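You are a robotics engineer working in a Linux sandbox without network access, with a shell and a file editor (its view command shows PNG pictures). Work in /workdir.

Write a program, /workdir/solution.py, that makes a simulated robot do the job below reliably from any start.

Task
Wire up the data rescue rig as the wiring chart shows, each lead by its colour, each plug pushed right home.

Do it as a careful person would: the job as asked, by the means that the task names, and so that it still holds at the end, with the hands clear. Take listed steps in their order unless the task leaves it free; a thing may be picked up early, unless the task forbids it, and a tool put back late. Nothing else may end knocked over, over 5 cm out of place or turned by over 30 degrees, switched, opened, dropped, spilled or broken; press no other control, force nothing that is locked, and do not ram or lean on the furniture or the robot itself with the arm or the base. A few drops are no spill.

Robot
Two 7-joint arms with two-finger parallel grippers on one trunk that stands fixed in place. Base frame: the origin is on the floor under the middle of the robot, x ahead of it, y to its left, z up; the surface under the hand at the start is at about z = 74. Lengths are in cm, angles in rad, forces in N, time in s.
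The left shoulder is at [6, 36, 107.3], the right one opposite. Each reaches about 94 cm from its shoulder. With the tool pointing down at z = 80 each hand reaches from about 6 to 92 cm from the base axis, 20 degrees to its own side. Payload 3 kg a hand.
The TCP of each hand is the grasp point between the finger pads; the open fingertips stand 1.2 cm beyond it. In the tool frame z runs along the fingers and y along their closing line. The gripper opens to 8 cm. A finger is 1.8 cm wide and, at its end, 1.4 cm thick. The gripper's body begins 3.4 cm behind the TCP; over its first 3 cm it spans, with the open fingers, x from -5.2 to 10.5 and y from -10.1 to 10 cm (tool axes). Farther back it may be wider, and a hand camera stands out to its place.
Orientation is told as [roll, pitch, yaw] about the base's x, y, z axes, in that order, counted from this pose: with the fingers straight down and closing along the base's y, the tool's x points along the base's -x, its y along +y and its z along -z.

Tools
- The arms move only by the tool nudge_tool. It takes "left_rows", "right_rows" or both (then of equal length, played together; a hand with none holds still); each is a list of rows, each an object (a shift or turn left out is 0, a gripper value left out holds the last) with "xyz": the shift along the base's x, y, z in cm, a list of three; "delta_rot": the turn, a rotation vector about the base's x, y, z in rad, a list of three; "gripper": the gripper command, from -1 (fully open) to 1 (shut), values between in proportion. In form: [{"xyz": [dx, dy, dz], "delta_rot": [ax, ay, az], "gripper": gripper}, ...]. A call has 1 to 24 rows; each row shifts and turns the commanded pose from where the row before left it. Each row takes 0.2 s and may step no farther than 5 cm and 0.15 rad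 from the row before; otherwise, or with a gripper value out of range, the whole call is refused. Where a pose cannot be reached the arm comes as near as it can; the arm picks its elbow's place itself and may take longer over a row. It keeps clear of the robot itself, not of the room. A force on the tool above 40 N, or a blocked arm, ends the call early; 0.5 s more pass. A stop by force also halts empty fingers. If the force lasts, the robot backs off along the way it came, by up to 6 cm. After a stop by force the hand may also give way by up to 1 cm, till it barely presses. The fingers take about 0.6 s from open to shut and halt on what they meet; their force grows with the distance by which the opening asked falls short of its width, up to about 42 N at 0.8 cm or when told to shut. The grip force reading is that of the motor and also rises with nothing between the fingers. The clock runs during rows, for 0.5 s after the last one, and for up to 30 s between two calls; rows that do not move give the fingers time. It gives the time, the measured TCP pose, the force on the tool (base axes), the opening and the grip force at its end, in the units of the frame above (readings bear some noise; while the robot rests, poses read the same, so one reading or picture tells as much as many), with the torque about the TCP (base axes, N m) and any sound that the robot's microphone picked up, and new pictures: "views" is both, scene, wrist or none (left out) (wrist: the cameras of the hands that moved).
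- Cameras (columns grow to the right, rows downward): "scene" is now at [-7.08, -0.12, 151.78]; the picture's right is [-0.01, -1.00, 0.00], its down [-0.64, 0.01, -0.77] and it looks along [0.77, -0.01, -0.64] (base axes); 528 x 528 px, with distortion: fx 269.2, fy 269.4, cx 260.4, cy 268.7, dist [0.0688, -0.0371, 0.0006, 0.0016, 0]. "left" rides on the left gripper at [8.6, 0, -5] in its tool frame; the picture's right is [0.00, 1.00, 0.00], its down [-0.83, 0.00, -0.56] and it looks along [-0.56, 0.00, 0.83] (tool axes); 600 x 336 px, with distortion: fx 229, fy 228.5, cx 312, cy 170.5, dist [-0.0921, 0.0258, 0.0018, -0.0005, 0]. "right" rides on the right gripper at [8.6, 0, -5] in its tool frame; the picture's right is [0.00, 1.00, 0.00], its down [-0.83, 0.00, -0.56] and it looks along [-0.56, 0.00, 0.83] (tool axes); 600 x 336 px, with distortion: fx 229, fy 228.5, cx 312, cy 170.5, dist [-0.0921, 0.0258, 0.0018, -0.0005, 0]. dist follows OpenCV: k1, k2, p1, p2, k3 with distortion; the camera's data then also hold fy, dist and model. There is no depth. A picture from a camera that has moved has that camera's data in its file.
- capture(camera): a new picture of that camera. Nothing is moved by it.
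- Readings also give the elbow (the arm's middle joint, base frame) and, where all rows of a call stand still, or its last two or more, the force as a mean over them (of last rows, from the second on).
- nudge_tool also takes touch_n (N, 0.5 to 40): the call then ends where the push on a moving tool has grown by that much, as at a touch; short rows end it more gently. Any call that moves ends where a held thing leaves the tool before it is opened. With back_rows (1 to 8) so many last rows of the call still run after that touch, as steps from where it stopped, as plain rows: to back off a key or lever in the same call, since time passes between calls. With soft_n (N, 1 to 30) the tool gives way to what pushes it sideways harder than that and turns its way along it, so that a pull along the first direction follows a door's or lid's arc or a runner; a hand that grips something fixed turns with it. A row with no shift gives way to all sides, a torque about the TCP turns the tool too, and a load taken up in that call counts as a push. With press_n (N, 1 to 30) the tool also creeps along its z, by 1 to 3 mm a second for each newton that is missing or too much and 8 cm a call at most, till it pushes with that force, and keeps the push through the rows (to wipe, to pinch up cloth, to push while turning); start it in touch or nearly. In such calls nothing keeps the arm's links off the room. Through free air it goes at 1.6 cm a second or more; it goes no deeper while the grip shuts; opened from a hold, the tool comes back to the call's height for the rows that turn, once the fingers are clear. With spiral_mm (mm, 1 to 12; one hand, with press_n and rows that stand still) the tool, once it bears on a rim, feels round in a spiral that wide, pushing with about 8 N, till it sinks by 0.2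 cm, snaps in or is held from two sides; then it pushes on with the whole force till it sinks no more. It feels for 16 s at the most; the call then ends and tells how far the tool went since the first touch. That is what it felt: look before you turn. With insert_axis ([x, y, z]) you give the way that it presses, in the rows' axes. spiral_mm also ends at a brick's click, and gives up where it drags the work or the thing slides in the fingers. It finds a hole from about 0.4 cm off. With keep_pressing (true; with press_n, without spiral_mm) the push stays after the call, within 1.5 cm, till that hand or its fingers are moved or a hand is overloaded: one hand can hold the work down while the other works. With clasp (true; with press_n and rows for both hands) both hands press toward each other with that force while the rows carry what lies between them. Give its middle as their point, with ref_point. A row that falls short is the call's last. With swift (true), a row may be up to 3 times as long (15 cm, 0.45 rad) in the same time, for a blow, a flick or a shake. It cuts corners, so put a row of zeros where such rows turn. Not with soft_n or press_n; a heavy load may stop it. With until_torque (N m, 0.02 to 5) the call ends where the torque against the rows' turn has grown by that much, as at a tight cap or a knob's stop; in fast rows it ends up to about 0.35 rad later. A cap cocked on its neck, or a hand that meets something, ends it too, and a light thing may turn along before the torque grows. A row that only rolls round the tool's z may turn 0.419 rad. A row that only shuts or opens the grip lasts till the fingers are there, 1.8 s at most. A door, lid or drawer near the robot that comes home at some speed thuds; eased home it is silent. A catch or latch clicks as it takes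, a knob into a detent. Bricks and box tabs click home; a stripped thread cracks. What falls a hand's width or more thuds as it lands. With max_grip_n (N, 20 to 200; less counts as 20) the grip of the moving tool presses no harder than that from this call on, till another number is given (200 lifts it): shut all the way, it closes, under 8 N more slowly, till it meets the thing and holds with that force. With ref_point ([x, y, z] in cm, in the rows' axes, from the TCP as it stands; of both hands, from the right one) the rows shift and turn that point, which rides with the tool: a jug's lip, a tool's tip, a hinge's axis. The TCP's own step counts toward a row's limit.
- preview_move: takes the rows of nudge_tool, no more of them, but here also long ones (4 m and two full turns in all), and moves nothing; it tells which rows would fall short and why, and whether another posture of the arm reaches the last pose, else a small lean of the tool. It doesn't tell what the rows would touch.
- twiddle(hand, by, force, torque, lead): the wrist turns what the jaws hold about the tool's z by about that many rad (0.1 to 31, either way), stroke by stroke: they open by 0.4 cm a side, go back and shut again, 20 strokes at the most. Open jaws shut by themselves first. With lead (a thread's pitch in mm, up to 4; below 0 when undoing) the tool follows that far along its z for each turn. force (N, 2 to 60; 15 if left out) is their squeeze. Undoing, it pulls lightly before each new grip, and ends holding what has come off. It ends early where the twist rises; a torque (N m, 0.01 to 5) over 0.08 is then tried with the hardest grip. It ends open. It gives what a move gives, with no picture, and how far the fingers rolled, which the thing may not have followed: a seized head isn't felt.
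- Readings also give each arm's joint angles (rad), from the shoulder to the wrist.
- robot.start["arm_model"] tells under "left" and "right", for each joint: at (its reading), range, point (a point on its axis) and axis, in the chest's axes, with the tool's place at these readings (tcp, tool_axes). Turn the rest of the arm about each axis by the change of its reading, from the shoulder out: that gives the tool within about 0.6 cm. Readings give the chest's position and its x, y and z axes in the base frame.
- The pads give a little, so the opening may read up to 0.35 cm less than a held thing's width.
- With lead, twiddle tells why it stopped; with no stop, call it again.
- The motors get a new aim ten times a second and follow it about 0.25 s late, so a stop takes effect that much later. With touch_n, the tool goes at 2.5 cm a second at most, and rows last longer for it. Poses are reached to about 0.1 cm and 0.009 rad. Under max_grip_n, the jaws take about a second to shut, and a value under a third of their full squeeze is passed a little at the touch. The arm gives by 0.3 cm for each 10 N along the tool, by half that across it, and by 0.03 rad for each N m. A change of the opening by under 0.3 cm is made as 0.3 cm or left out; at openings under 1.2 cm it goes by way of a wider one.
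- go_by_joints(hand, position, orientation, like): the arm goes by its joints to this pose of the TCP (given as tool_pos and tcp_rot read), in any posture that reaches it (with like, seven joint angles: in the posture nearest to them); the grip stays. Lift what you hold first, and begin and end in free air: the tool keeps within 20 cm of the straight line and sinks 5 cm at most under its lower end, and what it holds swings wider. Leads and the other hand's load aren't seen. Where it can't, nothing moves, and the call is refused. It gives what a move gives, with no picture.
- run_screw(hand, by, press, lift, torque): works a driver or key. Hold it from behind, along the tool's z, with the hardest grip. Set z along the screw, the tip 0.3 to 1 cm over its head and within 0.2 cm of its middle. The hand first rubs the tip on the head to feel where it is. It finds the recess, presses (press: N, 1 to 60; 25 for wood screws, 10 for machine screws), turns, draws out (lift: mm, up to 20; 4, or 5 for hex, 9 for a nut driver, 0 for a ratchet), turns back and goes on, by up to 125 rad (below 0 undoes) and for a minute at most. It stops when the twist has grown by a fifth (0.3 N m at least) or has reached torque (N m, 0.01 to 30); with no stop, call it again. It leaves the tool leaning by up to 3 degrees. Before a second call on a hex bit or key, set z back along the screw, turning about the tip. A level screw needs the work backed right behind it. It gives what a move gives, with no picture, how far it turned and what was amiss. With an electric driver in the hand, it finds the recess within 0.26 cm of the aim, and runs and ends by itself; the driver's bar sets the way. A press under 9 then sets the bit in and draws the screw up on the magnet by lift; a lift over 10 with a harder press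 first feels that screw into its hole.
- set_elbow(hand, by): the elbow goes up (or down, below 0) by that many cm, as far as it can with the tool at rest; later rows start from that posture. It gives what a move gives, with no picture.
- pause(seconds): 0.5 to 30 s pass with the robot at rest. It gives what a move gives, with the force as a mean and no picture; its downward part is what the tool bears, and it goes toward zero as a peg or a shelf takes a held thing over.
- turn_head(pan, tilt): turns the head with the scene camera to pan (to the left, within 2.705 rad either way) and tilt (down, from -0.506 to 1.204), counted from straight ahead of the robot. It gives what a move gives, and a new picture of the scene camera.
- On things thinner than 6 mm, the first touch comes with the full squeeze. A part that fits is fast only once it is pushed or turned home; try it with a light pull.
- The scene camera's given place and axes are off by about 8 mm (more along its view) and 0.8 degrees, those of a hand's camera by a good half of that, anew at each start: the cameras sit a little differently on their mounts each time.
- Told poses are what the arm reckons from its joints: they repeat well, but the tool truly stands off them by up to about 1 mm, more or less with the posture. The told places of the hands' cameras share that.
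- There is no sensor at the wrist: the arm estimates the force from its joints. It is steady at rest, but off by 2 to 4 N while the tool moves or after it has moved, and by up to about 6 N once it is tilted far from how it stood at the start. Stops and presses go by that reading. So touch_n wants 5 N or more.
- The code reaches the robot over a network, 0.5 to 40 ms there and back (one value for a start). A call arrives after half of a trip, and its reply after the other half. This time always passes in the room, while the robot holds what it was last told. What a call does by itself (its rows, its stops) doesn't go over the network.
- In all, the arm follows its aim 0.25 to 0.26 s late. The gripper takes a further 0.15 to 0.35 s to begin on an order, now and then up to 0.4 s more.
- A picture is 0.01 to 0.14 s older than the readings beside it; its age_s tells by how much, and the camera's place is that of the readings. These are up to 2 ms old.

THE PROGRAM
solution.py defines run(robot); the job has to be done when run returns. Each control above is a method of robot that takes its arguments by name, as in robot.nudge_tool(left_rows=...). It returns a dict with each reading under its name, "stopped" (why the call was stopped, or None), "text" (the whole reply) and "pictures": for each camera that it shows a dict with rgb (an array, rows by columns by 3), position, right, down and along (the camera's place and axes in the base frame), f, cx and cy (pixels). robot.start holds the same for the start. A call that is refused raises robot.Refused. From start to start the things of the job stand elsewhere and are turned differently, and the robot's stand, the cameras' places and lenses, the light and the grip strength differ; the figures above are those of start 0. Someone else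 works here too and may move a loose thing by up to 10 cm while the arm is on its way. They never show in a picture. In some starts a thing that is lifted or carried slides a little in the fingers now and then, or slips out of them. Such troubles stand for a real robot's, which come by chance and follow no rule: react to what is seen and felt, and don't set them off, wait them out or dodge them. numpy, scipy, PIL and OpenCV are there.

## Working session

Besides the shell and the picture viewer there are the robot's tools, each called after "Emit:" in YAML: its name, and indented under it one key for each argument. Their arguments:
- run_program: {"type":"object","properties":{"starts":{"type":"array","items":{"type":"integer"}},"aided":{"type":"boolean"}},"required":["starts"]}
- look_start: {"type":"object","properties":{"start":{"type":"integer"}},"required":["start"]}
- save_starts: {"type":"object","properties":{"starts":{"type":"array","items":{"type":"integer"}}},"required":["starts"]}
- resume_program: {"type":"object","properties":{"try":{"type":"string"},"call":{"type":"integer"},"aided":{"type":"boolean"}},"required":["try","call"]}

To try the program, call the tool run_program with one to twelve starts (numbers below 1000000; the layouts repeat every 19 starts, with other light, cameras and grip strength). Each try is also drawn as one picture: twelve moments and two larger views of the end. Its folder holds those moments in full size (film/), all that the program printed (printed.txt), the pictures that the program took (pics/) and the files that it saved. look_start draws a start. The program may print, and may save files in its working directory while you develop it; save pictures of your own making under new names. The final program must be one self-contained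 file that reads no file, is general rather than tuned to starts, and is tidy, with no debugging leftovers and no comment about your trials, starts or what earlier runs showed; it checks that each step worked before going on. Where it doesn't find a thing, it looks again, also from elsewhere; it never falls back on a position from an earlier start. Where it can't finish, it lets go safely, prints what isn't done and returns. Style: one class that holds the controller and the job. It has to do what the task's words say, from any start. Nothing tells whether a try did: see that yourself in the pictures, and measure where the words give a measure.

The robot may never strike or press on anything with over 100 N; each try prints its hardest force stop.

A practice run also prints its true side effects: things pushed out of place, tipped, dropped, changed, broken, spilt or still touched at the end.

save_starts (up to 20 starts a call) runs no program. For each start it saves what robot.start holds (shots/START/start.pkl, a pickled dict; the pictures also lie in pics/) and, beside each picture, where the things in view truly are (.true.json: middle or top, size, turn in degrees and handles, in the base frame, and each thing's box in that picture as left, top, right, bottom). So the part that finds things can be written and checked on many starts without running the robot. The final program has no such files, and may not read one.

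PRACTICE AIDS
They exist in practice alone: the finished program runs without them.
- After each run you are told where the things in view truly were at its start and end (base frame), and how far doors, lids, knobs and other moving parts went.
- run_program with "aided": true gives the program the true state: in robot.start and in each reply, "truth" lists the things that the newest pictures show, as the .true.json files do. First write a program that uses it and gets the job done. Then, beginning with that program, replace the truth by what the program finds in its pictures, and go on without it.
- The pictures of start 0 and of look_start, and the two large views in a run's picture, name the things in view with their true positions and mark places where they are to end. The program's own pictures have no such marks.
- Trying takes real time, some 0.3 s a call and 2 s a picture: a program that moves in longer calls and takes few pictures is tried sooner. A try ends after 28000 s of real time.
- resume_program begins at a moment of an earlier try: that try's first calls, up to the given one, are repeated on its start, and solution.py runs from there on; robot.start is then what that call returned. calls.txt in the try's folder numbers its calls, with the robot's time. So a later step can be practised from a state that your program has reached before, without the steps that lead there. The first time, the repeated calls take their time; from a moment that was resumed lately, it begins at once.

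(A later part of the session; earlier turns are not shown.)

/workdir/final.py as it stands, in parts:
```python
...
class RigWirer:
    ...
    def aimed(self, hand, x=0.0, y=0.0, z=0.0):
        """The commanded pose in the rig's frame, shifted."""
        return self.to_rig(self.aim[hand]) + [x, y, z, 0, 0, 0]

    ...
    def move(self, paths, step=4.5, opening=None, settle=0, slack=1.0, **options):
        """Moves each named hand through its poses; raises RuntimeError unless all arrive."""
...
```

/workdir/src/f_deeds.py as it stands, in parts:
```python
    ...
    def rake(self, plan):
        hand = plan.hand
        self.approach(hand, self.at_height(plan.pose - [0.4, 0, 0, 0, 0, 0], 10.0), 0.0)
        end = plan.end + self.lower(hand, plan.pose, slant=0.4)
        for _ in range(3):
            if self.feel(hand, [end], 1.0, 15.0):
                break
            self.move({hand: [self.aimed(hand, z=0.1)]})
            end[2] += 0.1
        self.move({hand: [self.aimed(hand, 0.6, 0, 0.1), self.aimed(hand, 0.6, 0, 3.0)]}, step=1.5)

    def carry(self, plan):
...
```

View /workdir/v/end.png

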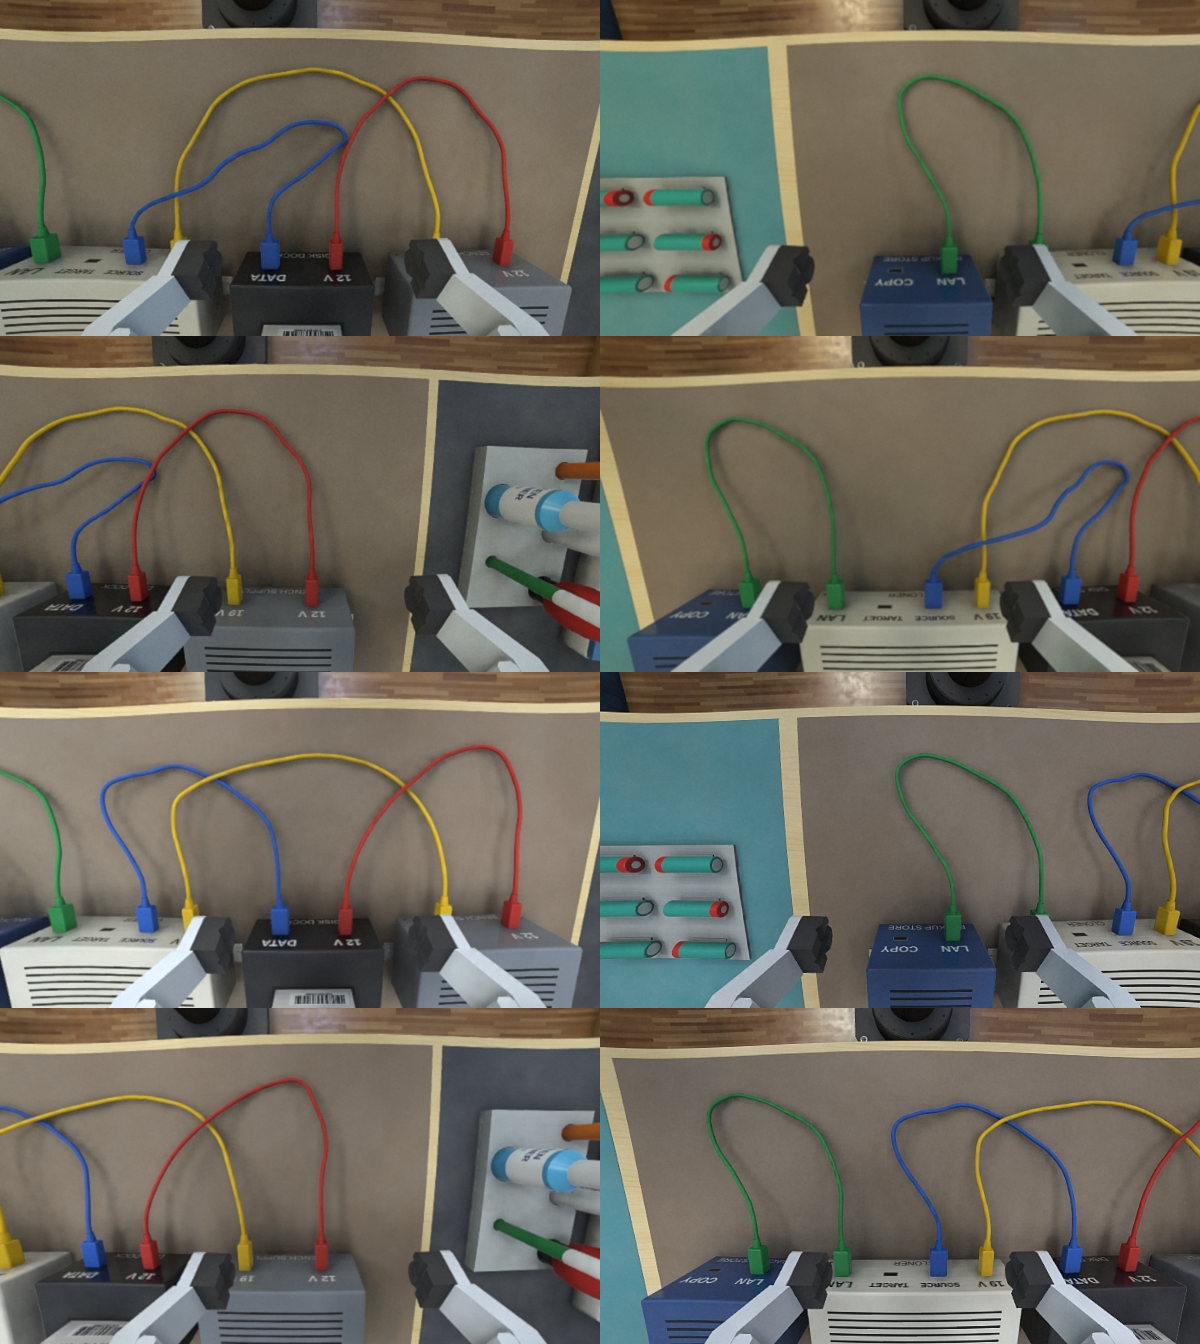

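```bash
cd /workdir; cp solution.py final_069.py; rm -rf src_069; cp -r src src_069; cat > solution.py <<'E'
def run(robot):
    s = robot.start
    print(s['stopped'], s['right_tool_pos'], s['right_tcp_rot'], s['right_wrist_force'], s['right_grip_width'])
E
```

```text
(no output)
```

Emit:
resume_program:
  try: "069_start1061"
  call: 180

```text
start 1061: the program ran to its end; ended at 271 s after 0 calls; force stops 1, the hardest at 40 N; side effects: dr blue lead is still touched; picture: runs/070_start1061/film.png
truly, at the start (base frame, cm): red lead middle [48.3, 25.8, 74.3]; red plug middle [45.8, 47.7, 74.6], turned 7.0 degrees; red plug middle [50.8, 4.0, 74.6], turned -172.0 degrees; yellow lead middle [51.9, 17.0, 74.3]; yellow plug middle [56.2, 42.1, 74.6], turned -10.0 degrees; yellow plug middle [47.6, -8.2, 74.6], turned 170.0 degrees; blue lead middle [60.0, 9.5, 74.2]; blue plug middle [60.1, 31.5, 74.5], turned 0.0 degrees; blue plug middle [60.0, -12.5, 74.5], turned 180.0 degrees; green lead middle [56.7, 0.5, 74.3]; green plug middle [62.2, 22.0, 74.7], turned -15.0 degrees; green plug middle [52.6, -21.3, 74.6], turned 170.0 degrees; screen cleaner middle [53.3, 59.7, 79.6], turned -90.0 degrees; cleaning pen middle [59.9, 59.7, 80.3], turned -90.0 degrees; soft brush middle [50.0, 66.3, 79.9], turned -90.0 degrees
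truly, at the end (base frame, cm): red lead middle [51.4, 33.3, 76.0]; red plug middle [62.2, 40.3, 77.2], turned -90.0 degrees; red plug middle [62.2, 22.7, 77.3], turned -178.0 degrees; yellow lead middle [50.8, 19.6, 75.4]; yellow plug middle [62.2, 32.7, 77.2], turned -126.0 degrees; yellow plug middle [62.2, 7.2, 77.3], turned -90.0 degrees; blue lead middle [56.1, 8.5, 74.2]; blue plug middle [60.3, 29.8, 74.5], turned 0.0 degrees; blue plug middle [50.2, -12.3, 74.5], turned -179.0 degrees; green lead middle [53.3, 0.2, 74.3]; green plug middle [61.7, 20.5, 74.7], turned -22.0 degrees; green plug middle [51.9, -20.7, 74.6], turned -157.0 degrees; soft brush middle [50.0, 66.3, 79.9], turned -90.0 degrees; screen cleaner middle [53.3, 59.7, 79.6], turned -90.0 degrees; swab tube middle [56.6, 66.3, 79.7], turned -90.0 degrees; cleaning pen middle [59.9, 59.7, 80.3], turned -90.0 degrees
stopped in row 2 (right hand): the force on the tool passed its limit at 40 N (the readings are from after the stop); the commanded pose is now the measured one [51.25, -8.58, 75.45] [-0.002, -0.182, -0.002] [-0.3, 0.0, 1.0] 0.0
```

Emit:
resume_program:
  try: "069_start1061"
  call: 179

```text
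start 1061: the program ran to its end; ended at 270 s after 0 calls; force stops 0; side effects: dr blue lead b is still touched; dr blue lead is still touched; picture: runs/071_start1061/film.png
truly, at the start (base frame, cm): red lead middle [48.3, 25.8, 74.3]; red plug middle [45.8, 47.7, 74.6], turned 7.0 degrees; red plug middle [50.8, 4.0, 74.6], turned -172.0 degrees; yellow lead middle [51.9, 17.0, 74.3]; yellow plug middle [56.2, 42.1, 74.6], turned -10.0 degrees; yellow plug middle [47.6, -8.2, 74.6], turned 170.0 degrees; blue lead middle [60.0, 9.5, 74.2]; blue plug middle [60.1, 31.5, 74.5], turned 0.0 degrees; blue plug middle [60.0, -12.5, 74.5], turned 180.0 degrees; green lead middle [56.7, 0.5, 74.3]; green plug middle [62.2, 22.0, 74.7], turned -15.0 degrees; green plug middle [52.6, -21.3, 74.6], turned 170.0 degrees; screen cleaner middle [53.3, 59.7, 79.6], turned -90.0 degrees; cleaning pen middle [59.9, 59.7, 80.3], turned -90.0 degrees; soft brush middle [50.0, 66.3, 79.9], turned -90.0 degrees
truly, at the end (base frame, cm): red lead middle [51.4, 33.3, 76.0]; red plug middle [62.2, 40.3, 77.2], turned -90.0 degrees; red plug middle [62.2, 22.7, 77.3], turned -178.0 degrees; yellow lead middle [50.8, 19.6, 75.4]; yellow plug middle [62.2, 32.7, 77.2], turned -126.0 degrees; yellow plug middle [62.2, 7.2, 77.3], turned -90.0 degrees; blue lead middle [56.1, 8.5, 74.2]; blue plug middle [60.3, 29.8, 74.5], turned 0.0 degrees; blue plug middle [50.1, -12.3, 74.8], turned -173.0 degrees; green lead middle [53.4, 0.1, 74.3]; green plug middle [61.6, 20.5, 74.7], turned -22.0 degrees; green plug middle [51.9, -20.7, 74.6], turned -157.0 degrees; soft brush middle [50.0, 66.3, 79.9], turned -90.0 degrees; screen cleaner middle [53.3, 59.7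, 79.6], turned -90.0 degrees; swab tube middle [56.6, 66.3, 79.7], turned -90.0 degrees; cleaning pen middle [59.9, 59.7, 80.3], turned -90.0 degrees
None [50.89, -8.67, 75.42] [-0.002, -0.183, -0.002] [0.8, -0.5, 2.2] 0.0
```

Emit:
resume_program:
  try: "069_start1061"
  call: 178

```text
start 1061: the program ran to its end; ended at 266 s after 0 calls; force stops 0; side effects: none; picture: runs/072_start1061/film.png
truly, at the start (base frame, cm): red lead middle [48.3, 25.8, 74.3]; red plug middle [45.8, 47.7, 74.6], turned 7.0 degrees; red plug middle [50.8, 4.0, 74.6], turned -172.0 degrees; yellow lead middle [51.9, 17.0, 74.3]; yellow plug middle [56.2, 42.1, 74.6], turned -10.0 degrees; yellow plug middle [47.6, -8.2, 74.6], turned 170.0 degrees; blue lead middle [60.0, 9.5, 74.2]; blue plug middle [60.1, 31.5, 74.5], turned 0.0 degrees; blue plug middle [60.0, -12.5, 74.5], turned 180.0 degrees; green lead middle [56.7, 0.5, 74.3]; green plug middle [62.2, 22.0, 74.7], turned -15.0 degrees; green plug middle [52.6, -21.3, 74.6], turned 170.0 degrees; screen cleaner middle [53.3, 59.7, 79.6], turned -90.0 degrees; cleaning pen middle [59.9, 59.7, 80.3], turned -90.0 degrees; soft brush middle [50.0, 66.3, 79.9], turned -90.0 degrees
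truly, at the end (base frame, cm): red lead middle [51.4, 33.3, 76.0]; red plug middle [62.2, 40.3, 77.2], turned -90.0 degrees; red plug middle [62.2, 22.7, 77.3], turned -178.0 degrees; yellow lead middle [50.8, 19.6, 75.4]; yellow plug middle [62.2, 32.7, 77.2], turned -126.0 degrees; yellow plug middle [62.2, 7.2, 77.3], turned -90.0 degrees; blue lead middle [60.0, 9.5, 74.2]; blue plug middle [60.1, 31.5, 74.5], turned 0.0 degrees; blue plug middle [60.0, -12.5, 74.5], turned 180.0 degrees; green lead middle [56.7, 0.5, 74.3]; green plug middle [62.2, 22.0, 74.7], turned -15.0 degrees; green plug middle [52.6, -21.3, 74.6], turned 170.0 degrees; soft brush middle [50.0, 66.3, 79.9], turned -90.0 degrees; screen cleaner middle [53.3, 59.7, 79.6], turned -90.0 degrees; wiring chart middle [88.8, 4.3, 87.3], turned -94.0 degrees; swab tube middle [56.6, 66.3, 79.7], turned -90.0 degrees
None [61.39, -8.58, 75.49] [0.002, -0.283, -0.002] [-0.4, 0.2, 3.4] 0.0
```

```bash
cd /workdir; cat > solution.py <<'E'
def run(robot):
    for rows in ([[0.0, 0, 0.3], [0.6, 0, 0.2], [0, 0, 1.25], [0, 0, 1.25]],):
        s = robot.nudge_tool(right_rows=[{'xyz': r} for r in rows])
        print(s['stopped'], s['right_tool_pos'], s['right_tcp_rot'], s['right_wrist_force'], s['right_grip_width'])
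E
grep -l "force on the tool passed" runs/0[5-6]*/printed.txt | head -20; grep -h "force stops [1-9]" -r runs/0[5-6]*/printed.txt | head
```

```text
runs/069_start1061/printed.txt
```

Emit:
resume_program:
  try: "069_start1061"
  call: 179

```text
start 1061: the program ran to its end; ended at 272 s after 1 calls; force stops 0; side effects: none; picture: runs/073_start1061/film.png
truly, at the start (base frame, cm): red lead middle [48.3, 25.8, 74.3]; red plug middle [45.8, 47.7, 74.6], turned 7.0 degrees; red plug middle [50.8, 4.0, 74.6], turned -172.0 degrees; yellow lead middle [51.9, 17.0, 74.3]; yellow plug middle [56.2, 42.1, 74.6], turned -10.0 degrees; yellow plug middle [47.6, -8.2, 74.6], turned 170.0 degrees; blue lead middle [60.0, 9.5, 74.2]; blue plug middle [60.1, 31.5, 74.5], turned 0.0 degrees; blue plug middle [60.0, -12.5, 74.5], turned 180.0 degrees; green lead middle [56.7, 0.5, 74.3]; green plug middle [62.2, 22.0, 74.7], turned -15.0 degrees; green plug middle [52.6, -21.3, 74.6], turned 170.0 degrees; screen cleaner middle [53.3, 59.7, 79.6], turned -90.0 degrees; cleaning pen middle [59.9, 59.7, 80.3], turned -90.0 degrees; soft brush middle [50.0, 66.3, 79.9], turned -90.0 degrees
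truly, at the end (base frame, cm): red lead middle [51.4, 33.3, 76.0]; red plug middle [62.2, 40.3, 77.2], turned -90.0 degrees; red plug middle [62.2, 22.7, 77.3], turned -178.0 degrees; yellow lead middle [50.8, 19.6, 75.4]; yellow plug middle [62.2, 32.7, 77.2], turned -126.0 degrees; yellow plug middle [62.2, 7.2, 77.3], turned -90.0 degrees; blue lead middle [56.1, 8.5, 74.2]; blue plug middle [60.3, 29.8, 74.5], turned 0.0 degrees; blue plug middle [50.4, -12.4, 74.5], turned 177.0 degrees; green lead middle [53.3, 0.2, 74.3]; green plug middle [61.7, 20.5, 74.7], turned -22.0 degrees; green plug middle [51.9, -20.7, 74.6], turned -157.0 degrees; soft brush middle [50.0, 66.3, 79.9], turned -90.0 degrees; screen cleaner middle [53.3, 59.7, 79.6], turned -90.0 degrees; swab tube middle [56.6, 66.3, 79.7], turned -90.0 degrees; cleaning pen middle [59.9, 59.7, 80.3], turned -90.0 degrees
None [51.58, -8.67, 78.35] [-0.004, -0.176, 0.0] [0.2, 1.8, 0.5] 0.0
```

```bash
cd /workdir; python - <<'E'
p='src/f_deeds.py'; s=open(p).read()
old="        self.move({hand: [self.aimed(hand, 0.6, 0, 0.1), self.aimed(hand, 0.6, 0, 3.0)]}, step=1.5)\n"
new="        self.move({hand: [self.aimed(hand, x, 0, z) for x, z in ((0, 0.3), (0.6, 0.5), (0.6, 3.0))]}, step=1.5)\n"
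assert s.count(old)==1
open(p,'w').write(s.replace(old,new))
E
bash mk.sh final; diff solution.py final_069.py; awk 'length>120' solution.py; python -c "import solution"
```

```text
1079c1079
<         self.move({hand: [self.aimed(hand, x, 0, z) for x, z in ((0, 0.3), (0.6, 0.5), (0.6, 3.0))]}, step=1.5)
---
>         self.move({hand: [self.aimed(hand, 0.6, 0, 0.1), self.aimed(hand, 0.6, 0, 3.0)]}, step=1.5)
```

Emit:
run_program:
  starts: [1068,1069,1070,1071,1072,1073,1074,1075,1076,1077,1078,1079]

```text
start 1068: the program ran to its end; ended at 710 s after 459 calls; force stops 0; side effects: none; picture: runs/074_start1068/film.png
truly, at the start (base frame, cm): red lead middle [49.8, 4.1, 74.4]; red plug middle [55.5, 25.3, 74.6], turned -15.0 degrees; red plug middle [43.4, -16.8, 74.6], turned 163.0 degrees; yellow lead middle [50.3, 7.0, 74.3]; yellow plug middle [49.4, 32.5, 74.6], turned 2.0 degrees; yellow plug middle [51.4, -18.5, 74.6], turned -178.0 degrees; blue lead middle [60.8, -10.3, 74.2]; blue plug middle [60.6, 11.7, 74.5], turned 1.0 degrees; blue plug middle [61.1, -32.3, 74.5], turned -179.0 degrees; green lead middle [54.1, -7.0, 74.3]; green plug middle [55.2, 15.2, 74.6], turned -3.0 degrees; green plug middle [53.1, -29.2, 74.6], turned 177.0 degrees; lithium cell middle [56.5, -49.7, 75.3], turned -90.0 degrees; lithium cell middle [61.7, -49.7, 75.3], turned 90.0 degrees; lithium cell middle [66.9, -49.7, 75.3], turned -90.0 degrees
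truly, at the end (base frame, cm): red lead middle [55.8, 22.4, 75.9]; red plug middle [62.2, 35.3, 77.2], turned 90.0 degrees; red plug middle [62.2, 17.7, 77.2], turned -90.0 degrees; yellow lead middle [50.3, 15.1, 75.2]; yellow plug middle [62.2, 27.7, 77.2], turned -90.0 degrees; yellow plug middle [62.2, 2.2, 77.2], turned -90.0 degrees; blue lead middle [55.9, 8.5, 77.0]; blue plug middle [62.2, 11.3, 77.2], turned -90.0 degrees; blue plug middle [62.2, -2.6, 77.2], turned -90.0 degrees; green lead middle [51.3, -19.1, 75.5]; green plug middle [62.4, -12.2, 77.2], turned -90.0 degrees; green plug middle [62.4, -21.1, 77.2], turned -90.0 degrees; soft brush middle [50.0, 61.3, 79.9], turned -90.0 degrees; screen cleaner middle [53.3, 54.7, 79.6], turned -90.0 degrees; swab tube middle [56.6, 61.3, 79.7], turned -90.0 degrees; cleaning pen middle [59.9, 54.7, 80.3], turned -90.0 degrees
All eight plugs are home.

start 1069: the program ran to its end; ended at 622 s after 420 calls; force stops 0; side effects: none; picture: runs/074_start1069/film.png
truly, at the start (base frame, cm): red lead middle [45.3, 10.4, 74.3]; red plug middle [47.3, 32.4, 74.6], turned -5.0 degrees; red plug middle [43.2, -11.5, 74.6], turned 175.0 degrees; yellow lead middle [59.1, 8.6, 74.3]; yellow plug middle [58.4, 34.2, 74.6], turned 2.0 degrees; yellow plug middle [59.9, -16.9, 74.6], turned -178.0 degrees; blue lead middle [56.6, -6.6, 74.2]; blue plug middle [53.1, 15.1, 74.5], turned 9.0 degrees; blue plug middle [60.3, -28.3, 74.5], turned -171.0 degrees; green lead middle [54.0, -17.8, 74.3]; green plug middle [57.3, 4.2, 74.7], turned -9.0 degrees; green plug middle [50.8, -39.7, 74.6], turned 172.0 degrees; screen cleaner middle [53.3, 44.7, 79.6], turned -90.0 degrees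; cleaning pen middle [59.9, 44.7, 80.3], turned -90.0 degrees
truly, at the end (base frame, cm): red lead middle [51.2, 17.1, 75.5]; red plug middle [62.2, 25.3, 77.2], turned -90.0 degrees; red plug middle [62.2, 7.7, 77.2], turned -90.0 degrees; yellow lead middle [53.5, 7.9, 75.6]; yellow plug middle [62.2, 17.7, 77.2], turned -90.0 degrees; yellow plug middle [62.2, -7.8, 77.2], turned -123.0 degrees; blue lead middle [51.0, -5.4, 75.5]; blue plug middle [62.2, 1.3, 77.2], turned -90.0 degrees; blue plug middle [62.2, -12.6, 77.2], turned -90.0 degrees; green lead middle [50.8, -27.7, 75.5]; green plug middle [62.4, -22.2, 77.2], turned -90.0 degrees; green plug middle [62.4, -31.1, 77.2], turned -90.0 degrees; soft brush middle [50.0, 51.3, 79.9], turned -90.0 degrees; swab tube middle [56.6, 51.3, 79.7], turned -90.0 degrees; screen cleaner middle [53.3, 44.7, 79.6], turned -90.0 degrees; lithium cell middle [56.5, -59.7, 75.3], turned -90.0 degrees
All eight plugs are home.

start 1070: the program ran to its end; ended at 653 s after 439 calls; force stops 0; side effects: none; picture: runs/074_start1070/film.png
truly, at the start (base frame, cm): red lead middle [44.4, 4.2, 74.3]; red plug middle [42.9, 26.2, 74.6], turned 4.0 degrees; red plug middle [45.8, -17.7, 74.6], turned -176.0 degrees; yellow lead middle [58.9, 13.1, 74.3]; yellow plug middle [58.0, 38.7, 74.6], turned 2.0 degrees; yellow plug middle [60.7, -12.3, 74.6], turned -173.0 degrees; blue lead middle [57.3, -0.3, 74.4]; blue plug middle [62.4, 21.1, 74.5], turned -14.0 degrees; blue plug middle [53.7, -22.0, 74.5], turned 173.0 degrees; green lead middle [59.0, -12.6, 74.3]; green plug middle [60.4, 9.6, 74.6], turned -4.0 degrees; green plug middle [57.6, -34.7, 74.6], turned 176.0 degrees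; wiring chart middle [85.8, 9.6, 87.3], turned -94.0 degrees; cleaning pen middle [59.9, 49.7, 80.3], turned -90.0 degrees; screen cleaner middle [53.3, 49.7, 79.6], turned -90.0 degrees
truly, at the end (base frame, cm): red lead middle [51.2, 21.7, 75.5]; red plug middle [62.2, 30.3, 77.2], turned -90.0 degrees; red plug middle [62.2, 12.7, 77.2], turned -90.0 degrees; yellow lead middle [51.7, 12.1, 75.3]; yellow plug middle [62.2, 22.7, 77.2], turned -90.0 degrees; yellow plug middle [62.2, -2.8, 77.2], turned -90.0 degrees; blue lead middle [51.0, -0.9, 75.6]; blue plug middle [62.2, 6.3, 77.2], turned -90.0 degrees; blue plug middle [62.2, -7.6, 77.2], turned -90.0 degrees; green lead middle [51.2, -23.8, 75.5]; green plug middle [62.4, -17.2, 77.2], turned -90.0 degrees; green plug middle [62.4, -26.1, 77.2], turned -90.0 degrees; soft brush middle [50.0, 56.3, 79.9], turned -90.0 degrees; screen cleaner middle [53.3, 49.7, 79.6], turned -90.0 degrees; swab tube middle [56.6, 56.3, 79.7], turned -90.0 degrees; cleaning pen middle [59.9, 49.7, 80.3], turned -90.0 degrees
All eight plugs are home.

start 1071: the program ran to its end; ended at 637 s after 421 calls; force stops 0; side effects: none; picture: runs/074_start1071/film.png
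truly, at the start (base frame, cm): red lead middle [45.6, 1.9, 74.3]; red plug middle [46.0, 23.9, 74.6], turned -1.0 degrees; red plug middle [45.2, -20.2, 74.6], turned 179.0 degrees; yellow lead middle [57.5, 6.2, 74.3]; yellow plug middle [54.3, 31.5, 74.6], turned 7.0 degrees; yellow plug middle [60.7, -19.1, 74.6], turned -173.0 degrees; blue lead middle [47.8, -16.4, 74.2]; blue plug middle [52.0, 5.2, 74.5], turned -11.0 degrees; blue plug middle [43.7, -38.1, 74.5], turned 169.0 degrees; green lead middle [55.7, -14.5, 74.3]; green plug middle [54.5, 7.6, 74.6], turned 8.0 degrees; green plug middle [55.0, -36.6, 74.6], turned 177.0 degrees; wiring chart middle [84.3, -4.9, 87.3], turned -90.0 degrees; cleaning pen middle [59.9, 44.7, 80.3], turned -90.0 degrees; lithium cell middle [56.5, -59.7, 75.3], turned -90.0 degrees; lithium cell middle [61.7, -59.7, 75.3], turned 90.0 degrees
truly, at the end (base frame, cm): red lead middle [51.2, 16.7, 75.5]; red plug middle [62.2, 25.3, 77.2], turned -90.0 degrees; red plug middle [62.2, 7.7, 77.2], turned -90.0 degrees; yellow lead middle [51.7, 5.5, 75.4]; yellow plug middle [62.2, 17.7, 77.2], turned -90.0 degrees; yellow plug middle [62.2, -7.8, 77.2], turned -90.0 degrees; blue lead middle [51.2, -6.5, 75.5]; blue plug middle [62.2, 1.3, 77.2], turned -90.0 degrees; blue plug middle [62.2, -12.6, 77.2], turned -90.0 degrees; green lead middle [51.3, -29.1, 75.5]; green plug middle [62.4, -22.2, 77.2], turned -90.0 degrees; green plug middle [62.4, -31.1, 77.2], turned -90.0 degrees; soft brush middle [50.0, 51.3, 79.9], turned -90.0 degrees; swab tube middle [56.6, 51.3, 79.7], turned -90.0 degrees; screen cleaner middle [53.3, 44.7, 79.6], turned -90.0 degrees; lithium cell middle [56.5, -59.7, 75.3], turned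 -90.0 degrees
All eight plugs are home.

start 1072: the program ran to its end; ended at 680 s after 455 calls; force stops 0; side effects: none; picture: runs/074_start1072/film.png
truly, at the start (base frame, cm): red lead middle [44.8, 16.9, 74.3]; red plug middle [44.1, 38.9, 74.6], turned 2.0 degrees; red plug middle [45.5, -5.1, 74.6], turned -178.0 degrees; yellow lead middle [49.2, 7.8, 74.3]; yellow plug middle [49.3, 33.4, 74.6], turned 0.0 degrees; yellow plug middle [49.1, -17.7, 74.6], turned 180.0 degrees; blue lead middle [58.5, -3.6, 74.3]; blue plug middle [55.0, 18.1, 74.5], turned 7.0 degrees; blue plug middle [62.2, -25.3, 74.5], turned -174.0 degrees; green lead middle [59.3, -14.7, 74.3]; green plug middle [59.3, 6.7, 74.6], turned 12.0 degrees; green plug middle [60.1, -35.5, 74.6], turned -153.0 degrees; lithium cell middle [56.5, -54.7, 75.3], turned -90.0 degrees; lithium cell middle [61.7, -54.7, 75.3], turned 90.0 degrees; lithium cell middle [66.9, -54.7, 75.3], turned -90.0 degrees; cleaning pen middle [59.9, 49.7, 80.3], turned -90.0 degrees
truly, at the end (base frame, cm): red lead middle [52.7, 24.9, 75.8]; red plug middle [62.2, 30.3, 77.2], turned -90.0 degrees; red plug middle [62.2, 12.7, 77.2], turned -90.0 degrees; yellow lead middle [50.3, 10.0, 75.4]; yellow plug middle [62.2, 22.7, 77.2], turned -90.0 degrees; yellow plug middle [62.2, -2.8, 77.2], turned -90.0 degrees; blue lead middle [51.1, -1.6, 75.6]; blue plug middle [62.2, 6.3, 77.2], turned -90.0 degrees; blue plug middle [62.2, -7.6, 77.2], turned -90.0 degrees; green lead middle [51.4, -24.2, 75.6]; green plug middle [62.4, -17.2, 77.2], turned -90.0 degrees; green plug middle [62.4, -26.1, 77.2], turned -90.0 degrees; soft brush middle [50.0, 56.3, 79.9], turned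 -90.0 degrees; screen cleaner middle [53.3, 49.7, 79.6], turned -90.0 degrees; swab tube middle [56.6, 56.3, 79.7], turned -90.0 degrees; cleaning pen middle [59.9, 49.7, 80.3], turned -90.0 degrees
All eight plugs are home.

start 1073: the program ran to its end; ended at 728 s after 466 calls; force stops 0; side effects: none; picture: runs/074_start1073/film.png
truly, at the start (base frame, cm): red lead middle [50.9, 6.2, 74.5]; red plug middle [57.8, 27.1, 74.6], turned -15.0 degrees; red plug middle [46.3, -15.1, 74.6], turned 180.0 degrees; yellow lead middle [45.3, -1.9, 74.3]; yellow plug middle [46.5, 23.6, 74.6], turned -3.0 degrees; yellow plug middle [44.1, -27.4, 74.6], turned 177.0 degrees; blue lead middle [47.2, -14.4, 74.3]; blue plug middle [37.6, 2.7, 72.3], turned 66.0 degrees; blue plug middle [47.0, -35.5, 74.5], turned 167.0 degrees; green lead middle [58.8, -16.5, 74.3]; green plug middle [60.6, 5.7, 74.6], turned -5.0 degrees; green plug middle [57.0, -38.6, 74.6], turned 175.0 degrees; screen cleaner middle [53.3, 39.7, 79.6], turned -90.0 degrees; cleaning pen middle [59.9, 39.7, 80.3], turned -90.0 degrees
truly, at the end (base frame, cm): red lead middle [51.4, 12.9, 75.5]; red plug middle [62.2, 20.3, 77.2], turned -90.0 degrees; red plug middle [62.2, 2.7, 77.2], turned -90.0 degrees; yellow lead middle [50.3, 0.4, 75.4]; yellow plug middle [62.2, 12.7, 77.2], turned -90.0 degrees; yellow plug middle [62.2, -12.8, 77.2], turned -90.0 degrees; blue lead middle [56.7, -9.8, 76.5]; blue plug middle [62.2, -3.7, 77.1], turned 90.0 degrees; blue plug middle [62.2, -17.6, 77.2], turned 90.0 degrees; green lead middle [51.3, -34.0, 75.5]; green plug middle [62.4, -27.2, 77.2], turned -90.0 degrees; green plug middle [62.4, -36.1, 77.2],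 turned -90.0 degrees; soft brush middle [50.0, 46.3, 79.9], turned -90.0 degrees; swab tube middle [56.6, 46.3, 79.7], turned -90.0 degrees; screen cleaner middle [53.3, 39.7, 79.6], turned -90.0 degrees; lithium cell middle [56.5, -64.7, 75.3], turned -90.0 degrees
All eight plugs are home.

start 1074: the program ran to its end; ended at 689 s after 456 calls; force stops 0; side effects: none; picture: runs/074_start1074/film.png
truly, at the start (base frame, cm): red lead middle [48.0, 17.3, 74.3]; red plug middle [51.8, 39.0, 74.6], turned -10.0 degrees; red plug middle [44.2, -4.4, 74.6], turned 170.0 degrees; yellow lead middle [52.8, -4.4, 74.3]; yellow plug middle [50.5, 21.0, 74.6], turned 5.0 degrees; yellow plug middle [54.9, -29.9, 74.6], turned -177.0 degrees; blue lead middle [55.5, -1.5, 74.4]; blue plug middle [56.0, 20.3, 74.5], turned 0.0 degrees; blue plug middle [52.6, -23.1, 74.6], turned 172.0 degrees; green lead middle [55.8, -11.9, 74.4]; green plug middle [58.2, 8.7, 74.6], turned 17.0 degrees; green plug middle [47.5, -32.0, 74.6], turned 163.0 degrees; cleaning pen middle [59.9, 49.7, 80.3], turned -90.0 degrees; screen cleaner middle [53.3, 49.7, 79.6], turned -90.0 degrees; lithium cell middle [61.7, -54.7, 75.3], turned 90.0 degrees; lithium cell middle [56.5, -54.7, 75.3], turned -90.0 degrees
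truly, at the end (base frame, cm): red lead middle [51.2, 21.6, 75.6]; red plug middle [62.2, 30.3, 77.2], turned -90.0 degrees; red plug middle [62.2, 12.7, 77.2], turned -90.0 degrees; yellow lead middle [50.6, 10.7, 75.3]; yellow plug middle [62.2, 22.7, 77.2], turned -90.0 degrees; yellow plug middle [62.2, -2.8, 77.2], turned -90.0 degrees; blue lead middle [51.5, -2.5, 75.6]; blue plug middle [62.2, 6.3, 77.2], turned -90.0 degrees; blue plug middle [62.2, -7.6, 77.2], turned -90.0 degrees; green lead middle [51.0, -23.4, 75.5]; green plug middle [62.4, -17.2, 77.2], turned -90.0 degrees; green plug middle [62.4, -26.1, 77.2], turned -90.0 degrees; soft brush middle [50.0, 56.3, 79.9], turned -90.0 degrees; screen cleaner middle [53.3, 49.7, 79.6], turned -90.0 degrees; swab tube middle [56.6, 56.3, 79.7], turned -90.0 degrees; cleaning pen middle [59.9, 49.7, 80.3], turned -90.0 degrees
All eight plugs are home.

start 1075: the program ran to its end; ended at 715 s after 458 calls; force stops 0; side effects: none; picture: runs/074_start1075/film.png
truly, at the start (base frame, cm): red lead middle [48.4, -1.6, 74.3]; red plug middle [47.8, 20.4, 74.6], turned 2.0 degrees; red plug middle [48.9, -23.6, 74.6], turned -178.0 degrees; yellow lead middle [52.2, 8.0, 74.3]; yellow plug middle [52.3, 33.6, 74.6], turned 0.0 degrees; yellow plug middle [52.3, -17.5, 74.6], turned -180.0 degrees; blue lead middle [61.1, -3.6, 74.2]; blue plug middle [63.4, 18.3, 74.5], turned -6.0 degrees; blue plug middle [58.9, -25.5, 74.5], turned 174.0 degrees; green lead middle [64.2, -15.3, 74.3]; green plug middle [63.2, 6.9, 74.6], turned 2.0 degrees; green plug middle [65.2, -37.5, 74.6], turned -178.0 degrees; wiring chart middle [92.4, 9.0, 87.3], turned -97.0 degrees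; cleaning pen middle [64.9, 49.7, 80.3], turned -90.0 degrees; screen cleaner middle [58.3, 49.7, 79.6], turned -90.0 degrees; lithium cell middle [61.5, -54.7, 75.3], turned -90.0 degrees
truly, at the end (base frame, cm): red lead middle [56.2, 21.4, 75.5]; red plug middle [67.2, 30.3, 77.2], turned -90.0 degrees; red plug middle [67.2, 12.7, 77.2], turned -90.0 degrees; yellow lead middle [55.3, 8.9, 75.5]; yellow plug middle [67.2, 22.7, 77.2], turned -90.0 degrees; yellow plug middle [67.2, -2.8, 77.2], turned -90.0 degrees; blue lead middle [56.3, -2.3, 75.5]; blue plug middle [67.2, 6.3, 77.2], turned -90.0 degrees; blue plug middle [67.2, -7.5, 77.2], turned -90.0 degrees; green lead middle [56.7, -24.6, 75.6]; green plug middle [67.4, -17.2, 77.2], turned -90.0 degrees; green plug middle [67.4, -26.0, 77.2], turned -90.0 degrees; soft brush middle [55.0, 56.3, 79.9], turned -90.0 degrees; screen cleaner middle [58.3, 49.7, 79.6], turned -90.0 degrees; swab tube middle [61.6, 56.3, 79.7], turned -90.0 degrees; cleaning pen middle [64.9, 49.7, 80.3], turned -90.0 degrees
All eight plugs are home.

start 1076: the program ran to its end; ended at 698 s after 463 calls; force stops 0; side effects: none; picture: runs/074_start1076/film.png
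truly, at the start (base frame, cm): red lead middle [53.7, 27.1, 74.4]; red plug middle [56.3, 48.9, 74.6], turned -2.0 degrees; red plug middle [47.2, 6.4, 74.6], turned 156.0 degrees; yellow lead middle [54.4, 19.9, 74.3]; yellow plug middle [48.9, 44.8, 74.6], turned 13.0 degrees; yellow plug middle [59.7, -5.0, 74.6], turned -176.0 degrees; blue lead middle [57.0, 10.4, 74.4]; blue plug middle [56.9, 32.0, 74.5], turned 12.0 degrees; blue plug middle [54.4, -11.3, 74.5], turned 176.0 degrees; green lead middle [55.3, 4.6, 74.4]; green plug middle [59.6, 25.8, 74.6], turned -3.0 degrees; green plug middle [50.4, -16.4, 74.6], turned -177.0 degrees; wiring chart middle [85.1, -0.7, 87.3], turned -88.0 degrees; lithium cell middle [61.7, -44.7, 75.3], turned 90.0 degrees; lithium cell middle [56.5, -44.7, 75.3], turned -90.0 degrees; lithium cell middle [66.9, -44.7, 75.3], turned -90.0 degrees
truly, at the end (base frame, cm): red lead middle [51.7, 30.8, 75.6]; red plug middle [62.2, 40.3, 77.2], turned -90.0 degrees; red plug middle [62.2, 22.7, 77.2], turned -89.0 degrees; yellow lead middle [50.7, 20.5, 75.4]; yellow plug middle [62.2, 32.7, 77.2], turned -90.0 degrees; yellow plug middle [62.2, 7.2, 77.2], turned -90.0 degrees; blue lead middle [51.0, 8.6, 75.5]; blue plug middle [62.2, 16.3, 77.2], turned -90.0 degrees; blue plug middle [62.2, 2.4, 77.1], turned -90.0 degrees; green lead middle [50.7, -11.6, 75.5]; green plug middle [62.4, -7.2, 77.2], turned -90.0 degrees; green plug middle [62.4, -16.1, 77.2], turned -90.0 degrees; soft brush middle [50.0, 66.3, 79.9], turned -90.0 degrees; screen cleaner middle [53.3, 59.7, 79.6], turned -90.0 degrees; swab tube middle [56.6, 66.3, 79.7], turned -90.0 degrees; cleaning pen middle [59.9, 59.7, 80.3], turned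 -90.0 degrees
All eight plugs are home.

start 1077: the program ran to its end; ended at 818 s after 528 calls; force stops 0; side effects: none; picture: runs/074_start1077/film.png
truly, at the start (base frame, cm): red lead middle [56.2, -1.8, 74.3]; red plug middle [61.2, 19.6, 74.6], turned -12.0 degrees; red plug middle [51.8, -23.4, 74.6], turned 168.0 degrees; yellow lead middle [65.3, 2.9, 74.3]; yellow plug middle [66.3, 28.4, 74.6], turned -2.0 degrees; yellow plug middle [64.5, -22.6, 74.6], turned 178.0 degrees; blue lead middle [55.8, -24.3, 74.2]; blue plug middle [57.5, -2.3, 74.5], turned -6.0 degrees; blue plug middle [54.6, -46.2, 74.5], turned 177.0 degrees; green lead middle [61.6, -13.3, 74.3]; green plug middle [61.0, 8.9, 74.6], turned 2.0 degrees; green plug middle [62.2, -35.5, 74.6], turned -178.0 degrees; cleaning pen middle [64.9, 39.7, 80.3], turned -90.0 degrees; screen cleaner middle [58.3, 39.7, 79.6], turned -90.0 degrees; lithium cell middle [61.5, -64.7, 75.3], turned -90.0 degrees; soft brush middle [55.0, 46.3, 79.9], turned -90.0 degrees
truly, at the end (base frame, cm): red lead middle [56.2, 11.8, 75.5]; red plug middle [67.2, 20.3, 77.2], turned -90.0 degrees; red plug middle [67.2, 2.7, 77.2], turned -90.0 degrees; yellow lead middle [57.8, -4.5, 75.4]; yellow plug middle [67.2, 12.7, 77.2], turned -90.0 degrees; yellow plug middle [67.2, -12.8, 77.2], turned -90.0 degrees; blue lead middle [59.0, -15.6, 75.5]; blue plug middle [67.2, -3.7, 77.2], turned -90.0 degrees; blue plug middle [67.2, -17.6, 77.2], turned -90.0 degrees; green lead middle [58.8, -26.1, 75.7]; green plug middle [67.4, -27.2, 77.2], turned -90.0 degrees; green plug middle [67.4, -36.1, 77.2], turned -90.0 degrees; soft brush middle [55.0, 46.3, 79.9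], turned -90.0 degrees; swab tube middle [61.6, 46.3, 79.7], turned -90.0 degrees; screen cleaner middle [58.3, 39.7, 79.6], turned -90.0 degrees; lithium cell middle [61.5, -64.7, 75.3], turned -90.0 degrees
Setback: the right hand did not get down to its place
Setback: the right hand did not get down to its place
Setback: the right hand did not get down to its place
Setback: the right hand did not get down to its place
Setback: the right hand did not get down to its place
All eight plugs are home.

start 1078: the program ran to its end; ended at 689 s after 457 calls; force stops 0; side effects: none; picture: runs/074_start1078/film.png
truly, at the start (base frame, cm): red lead middle [48.2, 15.4, 74.3]; red plug middle [46.1, 37.4, 74.6], turned 6.0 degrees; red plug middle [50.5, -6.5, 74.6], turned -171.0 degrees; yellow lead middle [51.0, -4.2, 74.3]; yellow plug middle [50.6, 21.3, 74.6], turned 0.0 degrees; yellow plug middle [51.0, -29.7, 74.6], turned -179.0 degrees; blue lead middle [55.4, -2.3, 74.2]; blue plug middle [56.6, 19.7, 74.5], turned -3.0 degrees; blue plug middle [54.3, -24.3, 74.5], turned 177.0 degrees; green lead middle [59.5, -14.0, 74.3]; green plug middle [58.3, 8.2, 74.6], turned 3.0 degrees; green plug middle [60.8, -36.2, 74.6], turned -177.0 degrees; lithium cell middle [56.5, -54.7, 75.3], turned -90.0 degrees; lithium cell middle [61.7, -54.7, 75.3], turned 90.0 degrees; screen cleaner middle [53.3, 49.7, 79.6], turned -90.0 degrees; cleaning pen middle [59.9, 49.7, 80.3], turned -90.0 degrees
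truly, at the end (base frame, cm): red lead middle [51.2, 21.7, 75.5]; red plug middle [62.2, 30.3, 77.2], turned -90.0 degrees; red plug middle [62.2, 12.7, 77.2], turned -90.0 degrees; yellow lead middle [51.0, 7.8, 75.5]; yellow plug middle [62.2, 22.7, 77.2], turned 85.0 degrees; yellow plug middle [62.2, -2.8, 77.2], turned -90.0 degrees; blue lead middle [51.2, -2.0, 75.5]; blue plug middle [62.2, 6.3, 77.2], turned -90.0 degrees; blue plug middle [62.2, -7.6, 77.2], turned -90.0 degrees; green lead middle [51.8, -24.9, 75.8]; green plug middle [62.4, -17.2, 77.2], turned -90.0 degrees; green plug middle [62.4, -26.1, 77.2], turned -90.0 degrees; soft brush middle [50.0, 56.3, 79.9], turned -90.0 degrees; screen cleaner middle [53.3, 49.7, 79.6], turned -90.0 degrees; swab tube middle [56.6, 56.3, 79.7], turned -90.0 degrees; cleaning pen middle [59.9, 49.7, 80.3], turned -90.0 degrees
All eight plugs are home.

start 1079: the program ran to its end; ended at 758 s after 495 calls; force stops 0; side effects: none; picture: runs/074_start1079/film.png
truly, at the start (base frame, cm): red lead middle [45.2, 12.2, 74.3]; red plug middle [44.8, 34.2, 74.6], turned 1.0 degrees; red plug middle [45.6, -9.8, 74.6], turned -179.0 degrees; yellow lead middle [55.5, -7.1, 74.5]; yellow plug middle [49.4, 16.6, 74.6], turned -3.0 degrees; yellow plug middle [59.0, -31.1, 74.6], turned 168.0 degrees; blue lead middle [55.4, 0.5, 74.2]; blue plug middle [56.6, 22.5, 74.5], turned -3.0 degrees; blue plug middle [54.6, -21.4, 74.5], turned -179.0 degrees; green lead middle [61.0, -21.2, 74.3]; green plug middle [57.4, 0.7, 74.6], turned 6.0 degrees; green plug middle [65.6, -42.9, 74.6], turned -167.0 degrees; cleaning pen middle [59.9, 49.7, 80.3], turned -90.0 degrees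; screen cleaner middle [53.3, 49.7, 79.6], turned -90.0 degrees; air blower middle [63.2, 56.3, 80.5], turned -90.0 degrees; swab tube middle [56.6, 56.3, 79.7], turned -90.0 degrees
truly, at the end (base frame, cm): red lead middle [51.2, 21.5, 75.6]; red plug middle [62.2, 30.3, 77.2], turned -90.0 degrees; red plug middle [62.2, 12.7, 77.2], turned -90.0 degrees; yellow lead middle [50.3, 9.4, 75.3]; yellow plug middle [62.2, 22.7, 77.2], turned -90.0 degrees; yellow plug middle [62.2, -2.8, 77.2], turned -90.0 degrees; blue lead middle [51.1, -1.5, 75.5]; blue plug middle [62.2, 6.3, 77.2], turned -90.0 degrees; blue plug middle [62.2, -7.6, 77.2], turned -90.0 degrees; green lead middle [51.2, -23.8, 75.6]; green plug middle [62.4, -17.2, 77.2], turned -90.0 degrees; green plug middle [62.4, -26.1, 77.2], turned -90.0 degrees; soft brush middle [50.0, 56.3, 79.9], turned -90.0 degrees; screen cleaner middle [53.3, 49.7, 79.6], turned -90.0 degrees; swab tube middle [56.6, 56.3, 79.7], turned -90.0 degrees; cleaning pen middle [59.9, 49.7, 80.3], turned -90.0 degrees
Setback: the left hand did not get down to its place
All eight plugs are home.
```

```bash
cd /workdir; cp solution.py final_074.py; python - <<'E'
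from PIL import Image
import glob
fs=[]
for r in ('074_start1073','074_start1077'):
    fs+=sorted(glob.glob(f'runs/{r}/pics/*.png'))[-4:]
m=Image.new('RGB',(1200,336*4))
for i,p in enumerate(fs): m.paste(Image.open(p).convert('RGB'),((i%2)*600,(i//2)*336))
m.save('v/end.png'); print(fs)
E
ls -d runs/0[56]*_start* | awk -F_start '{ if ($2%19==13) print }'; for r in $(ls -d runs/0[56]*_start* | awk -F_start '{ if ($2%19==13) print }'); do echo $r; cat $r/printed.txt | cut -c1-300; done; cat src/dev.py
```

```text
['runs/074_start1073/pics/507_left.png', 'runs/074_start1073/pics/508_right.png', 'runs/074_start1073/pics/510_left.png', 'runs/074_start1073/pics/511_right.png', 'runs/074_start1077/pics/573_left.png', 'runs/074_start1077/pics/574_right.png', 'runs/074_start1077/pics/576_left.png', 'runs/074_start1077/pics/577_right.png']
runs/051_start127
runs/052_start1001
runs/055_start1020
runs/068_start1039
runs/069_start1058
runs/051_start127
Trying again: the right hand did not get down to its place
Trying again: the right hand did not get down to its place
All eight plugs are home.
 0:r-g 1:g-g. 2:r-r 3:g-r. 4:r-g 5:c-g! 6:c-g! 7:g-r. 8:g-b. 9:r-y 10:d-y. 11:g-b. 12:r-y 13:g-y. 14:g-g. p0.00 p-0.01 p0.04 p0.04 p0.01 p0.03 p0.04 p0.01
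runs/052_start1001
Setback: the right hand did not get down to its place
Setback: the right hand did not get down to its place
Setback: the right hand did not get down to its place
All eight plugs are home.
 0:r-g 1:g-g. 2:r-r 3:g-r. 4:r-g 5:c-g! 6:c-g! 7:g-r. 8:c-g! 9:g-b. 10:r-y 11:d-y. 12:g-b. 13:r-y 14:g-y. 15:g-g. p0.02 p0.03 p0.02 p-0.01 p0.04 p0.03 p0.02 p0.03
runs/055_start1020
Setback: the green plug could not be turned flat
Setback: stopped in row 10 (right hand): the force on the tool changed by as much as was asked; the commanded pose now lies on the row's line, as far along as the tool got
All eight plugs are home.
 0:r-g 1:g-gT1.64! 2:g-r. 3:r-r 4:g-r. 5:B-g 6:r-y 7:d-g. 8:B-g! 9:g-g. 10:d-y. 11:r-y 12:c-y 13:g-y. 14:c-b 15:d-b. 16:c-b 17:c-b 18:c-b 19:g-b. p0.08 p0.02 p0.03 p0.04 p0.01 p0.02 p0.01 p-0.00
runs/068_start1039
Setback: the right hand did not get down to its place
Setback: the right hand did not get down to its place
All eight plugs are home.
 0:r-g 1:g-g. 2:r-r 3:g-r. 4:r-g 5:c-g! 6:c-g! 7:g-r. 8:g-b. 9:r-y 10:d-y. 11:g-b. 12:r-y 13:c-y 14:g-y. 15:g-g. p0.04 p-0.03 p0.02 p0.06 p0.00 p-0.04 p-0.03 p0.00
runs/069_start1058
Setback: the right hand did not get down to its place
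Setback: the right hand did not get down to its place
All eight plugs are home.


# ---- development only
import time as _t, pickle as _p, traceback as _tb
_log=open('log.txt','w')
def L(*a): print(*a,file=_log,flush=True)
np.set_printoptions(precision=2,suppress=True,linewidth=200)
def D(p): return np.r_[p[:3],np.degrees(p[3:])].round(2)
class Dev(RigWirer):
    n=0; cyc=0
    def look(s,hand):
        r=s.robot.capture(camera=hand); pic=r['pictures'][hand]; s.truth=r.get('truth',[]); s.seen=getattr(s,'seen',[])[-3:]+[s.truth]
        v=s.place(Record(hand=hand,picture=pic,rgb=pic['rgb'],shares=None,n=s.n),s.rig,s.mount[hand]); s.n+=1
        return v
    def fit_plug(s,view,colour,guess,spread):
        r=super().fit_plug(view,colour,guess,spread)
        if not any(view is v for v in s.views):
            L('   fit pic',view.n,colour,'guess',D(guess),'->',D(r[0]),round(r[1],2))
            for t in s.truth:
                if t['name']==colour+' plug':
                    q=s.to_rig(np.r_[t['centre'],0,np.radians(t['tilt']-90),np.radians(t['yaw']+90)])
                    if np.linalg.norm(q[:3]-guess[:3])<4: L('      true',D(q),t['foot_top_z'])
            s.fits.append((view.n,colour,guess,r[0],r[1],spread))
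        return r
    def find_socket(s,view,name,radius):
        r=super().find_socket(view,name,radius)
        if s.views: L('   socket',name,None if r is None else r-(0,SOCKETS[name][0],SOCKET_Z))
        return r
    def move(s,paths,**k):
        try: super().move(paths,**k)
        finally:
            for h in paths:
                if len(paths)==1 or s.where(h)[2]<15 and s.views: L('     %.1f'%s.state['time'],h,D(s.where(h)),'lag',(s.aimed(h)-s.where(h))[:3],'F',s.force(h).round(0),s.width(h),np.array(s.state[h+'_joint angles']).round(1),s.state.get('heard') or '',s.state['stopped'] or '')
    def grip(s,h,o,**k):
        super().grip(h,o,**k); L('     grip',h,s.width(h),s.state[h+'_grasp_force'],s.state.get('heard') or '',s.state['stopped'] or '')
    def flatten(s,h,k,p,g):
        L('   flatten',D(p)); s.story.append('F'); return super().flatten(h,k,p,g)
    def turn_over(s,p,*a):
        L('   turn over',s.thickness(p.hand)); s.story.append('T%.2f'%s.thickness(p.hand)); return super().turn_over(p,*a)
    def fit_seated(s,c,k):
        n=s.n; r=super().fit_seated(c,k)
        if s.n>n: L('   second look',k,r); s.story.append(' L%.2f'%r[1])
        return r
    def close_on(s,p,g):
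        if g is not p.plug.pose: L('   retake'); s.story.append('R')
        return super().close_on(p,g)
    def straighten(s,h): L('   straighten',h); super().straighten(h)
    def push(s,*a,**k):
        L('   start push',D(a[1])); r=super().push(*a,**k); L('   push',r); s.story.append('%.2f'%(r[1]-a[3]) if k else '.' if r[0] else 'x'); return r
    def press_home(s,k): L('   again',k,s.seated[k].out,s.seated[k].loose); s.story.append(' A' if s.seated[k].loose else ' p'); return super().press_home(k)
    def choose(s):
        t=_t.process_time(); p=super().choose()
        L('CYCLE',s.cyc,'t',s.state['time'],'pic',s.views[0].n,'cpu %.1f'%(_t.process_time()-t),'seats',' '.join('%s%.2f'%(v.colour[0],v.out) for k,v in s.seated.items()))
        L('  plugs',[(q.colour[0],*D(q.pose)[[0,1,5,3]].round(1).tolist(),round(float(q.misfit),2)) for q in s.plugs])
        T={(t['name'][0],*np.round(t['centre'][:2]).tolist()):'%.1f/%d'%(t['foot_top_z'][1]-74,t['yaw']) for q in s.seen for t in q if t['name'].endswith(' plug') and t['name'][0] in 'bg' and t['centre'][2]<76.8}
        if T: print(s.cyc,T)
        if p:
            L('  PLAN',p.deed,p.plug.colour,D(p.plug.pose),'cost %.1f'%p.cost,{k:(D(v) if k in('pose','end') or k=='draw' and v is not None else D(v[-1]) if k=='path' else v) for k,v in vars(p).items() if k not in('plug','deed','cost','point')})
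            s.story.append(' %d:%s-%s'%(s.cyc,'d' if getattr(p,'draw',None) is not None else 'B' if getattr(p,'width',0)>0.5 else p.deed[0],p.plug.colour[0]))
        s.cycles.append(dict(pic=s.views[0].n,labels=cv2.imencode('.png',s.labels)[1],plugs=s.plugs,plan=p,seated={k:Record(**vars(v)) for k,v in s.seated.items()},setbacks=list(s.setbacks),shifts=list(s.shifts))); s.cyc+=1
        s.dump()
        return p
    def step(s):
        try: return super().step()
        except (RuntimeError,s.robot.Refused) as e: L('  TROUBLE',e); s.story.append('!'); raise
    def dump(s): _p.dump(dict(rig=s.rig,mount=s.mount,mat=s.mat,cycles=s.cycles,fits=s.fits),open('dev.pkl','wb'))
def run(robot):
    w=Dev(robot); w.fits=[]; w.cycles=[]; w.story=[]; w.truth=[]
    try: w.work()
    finally: w.dump(); print(''.join(w.story))
```

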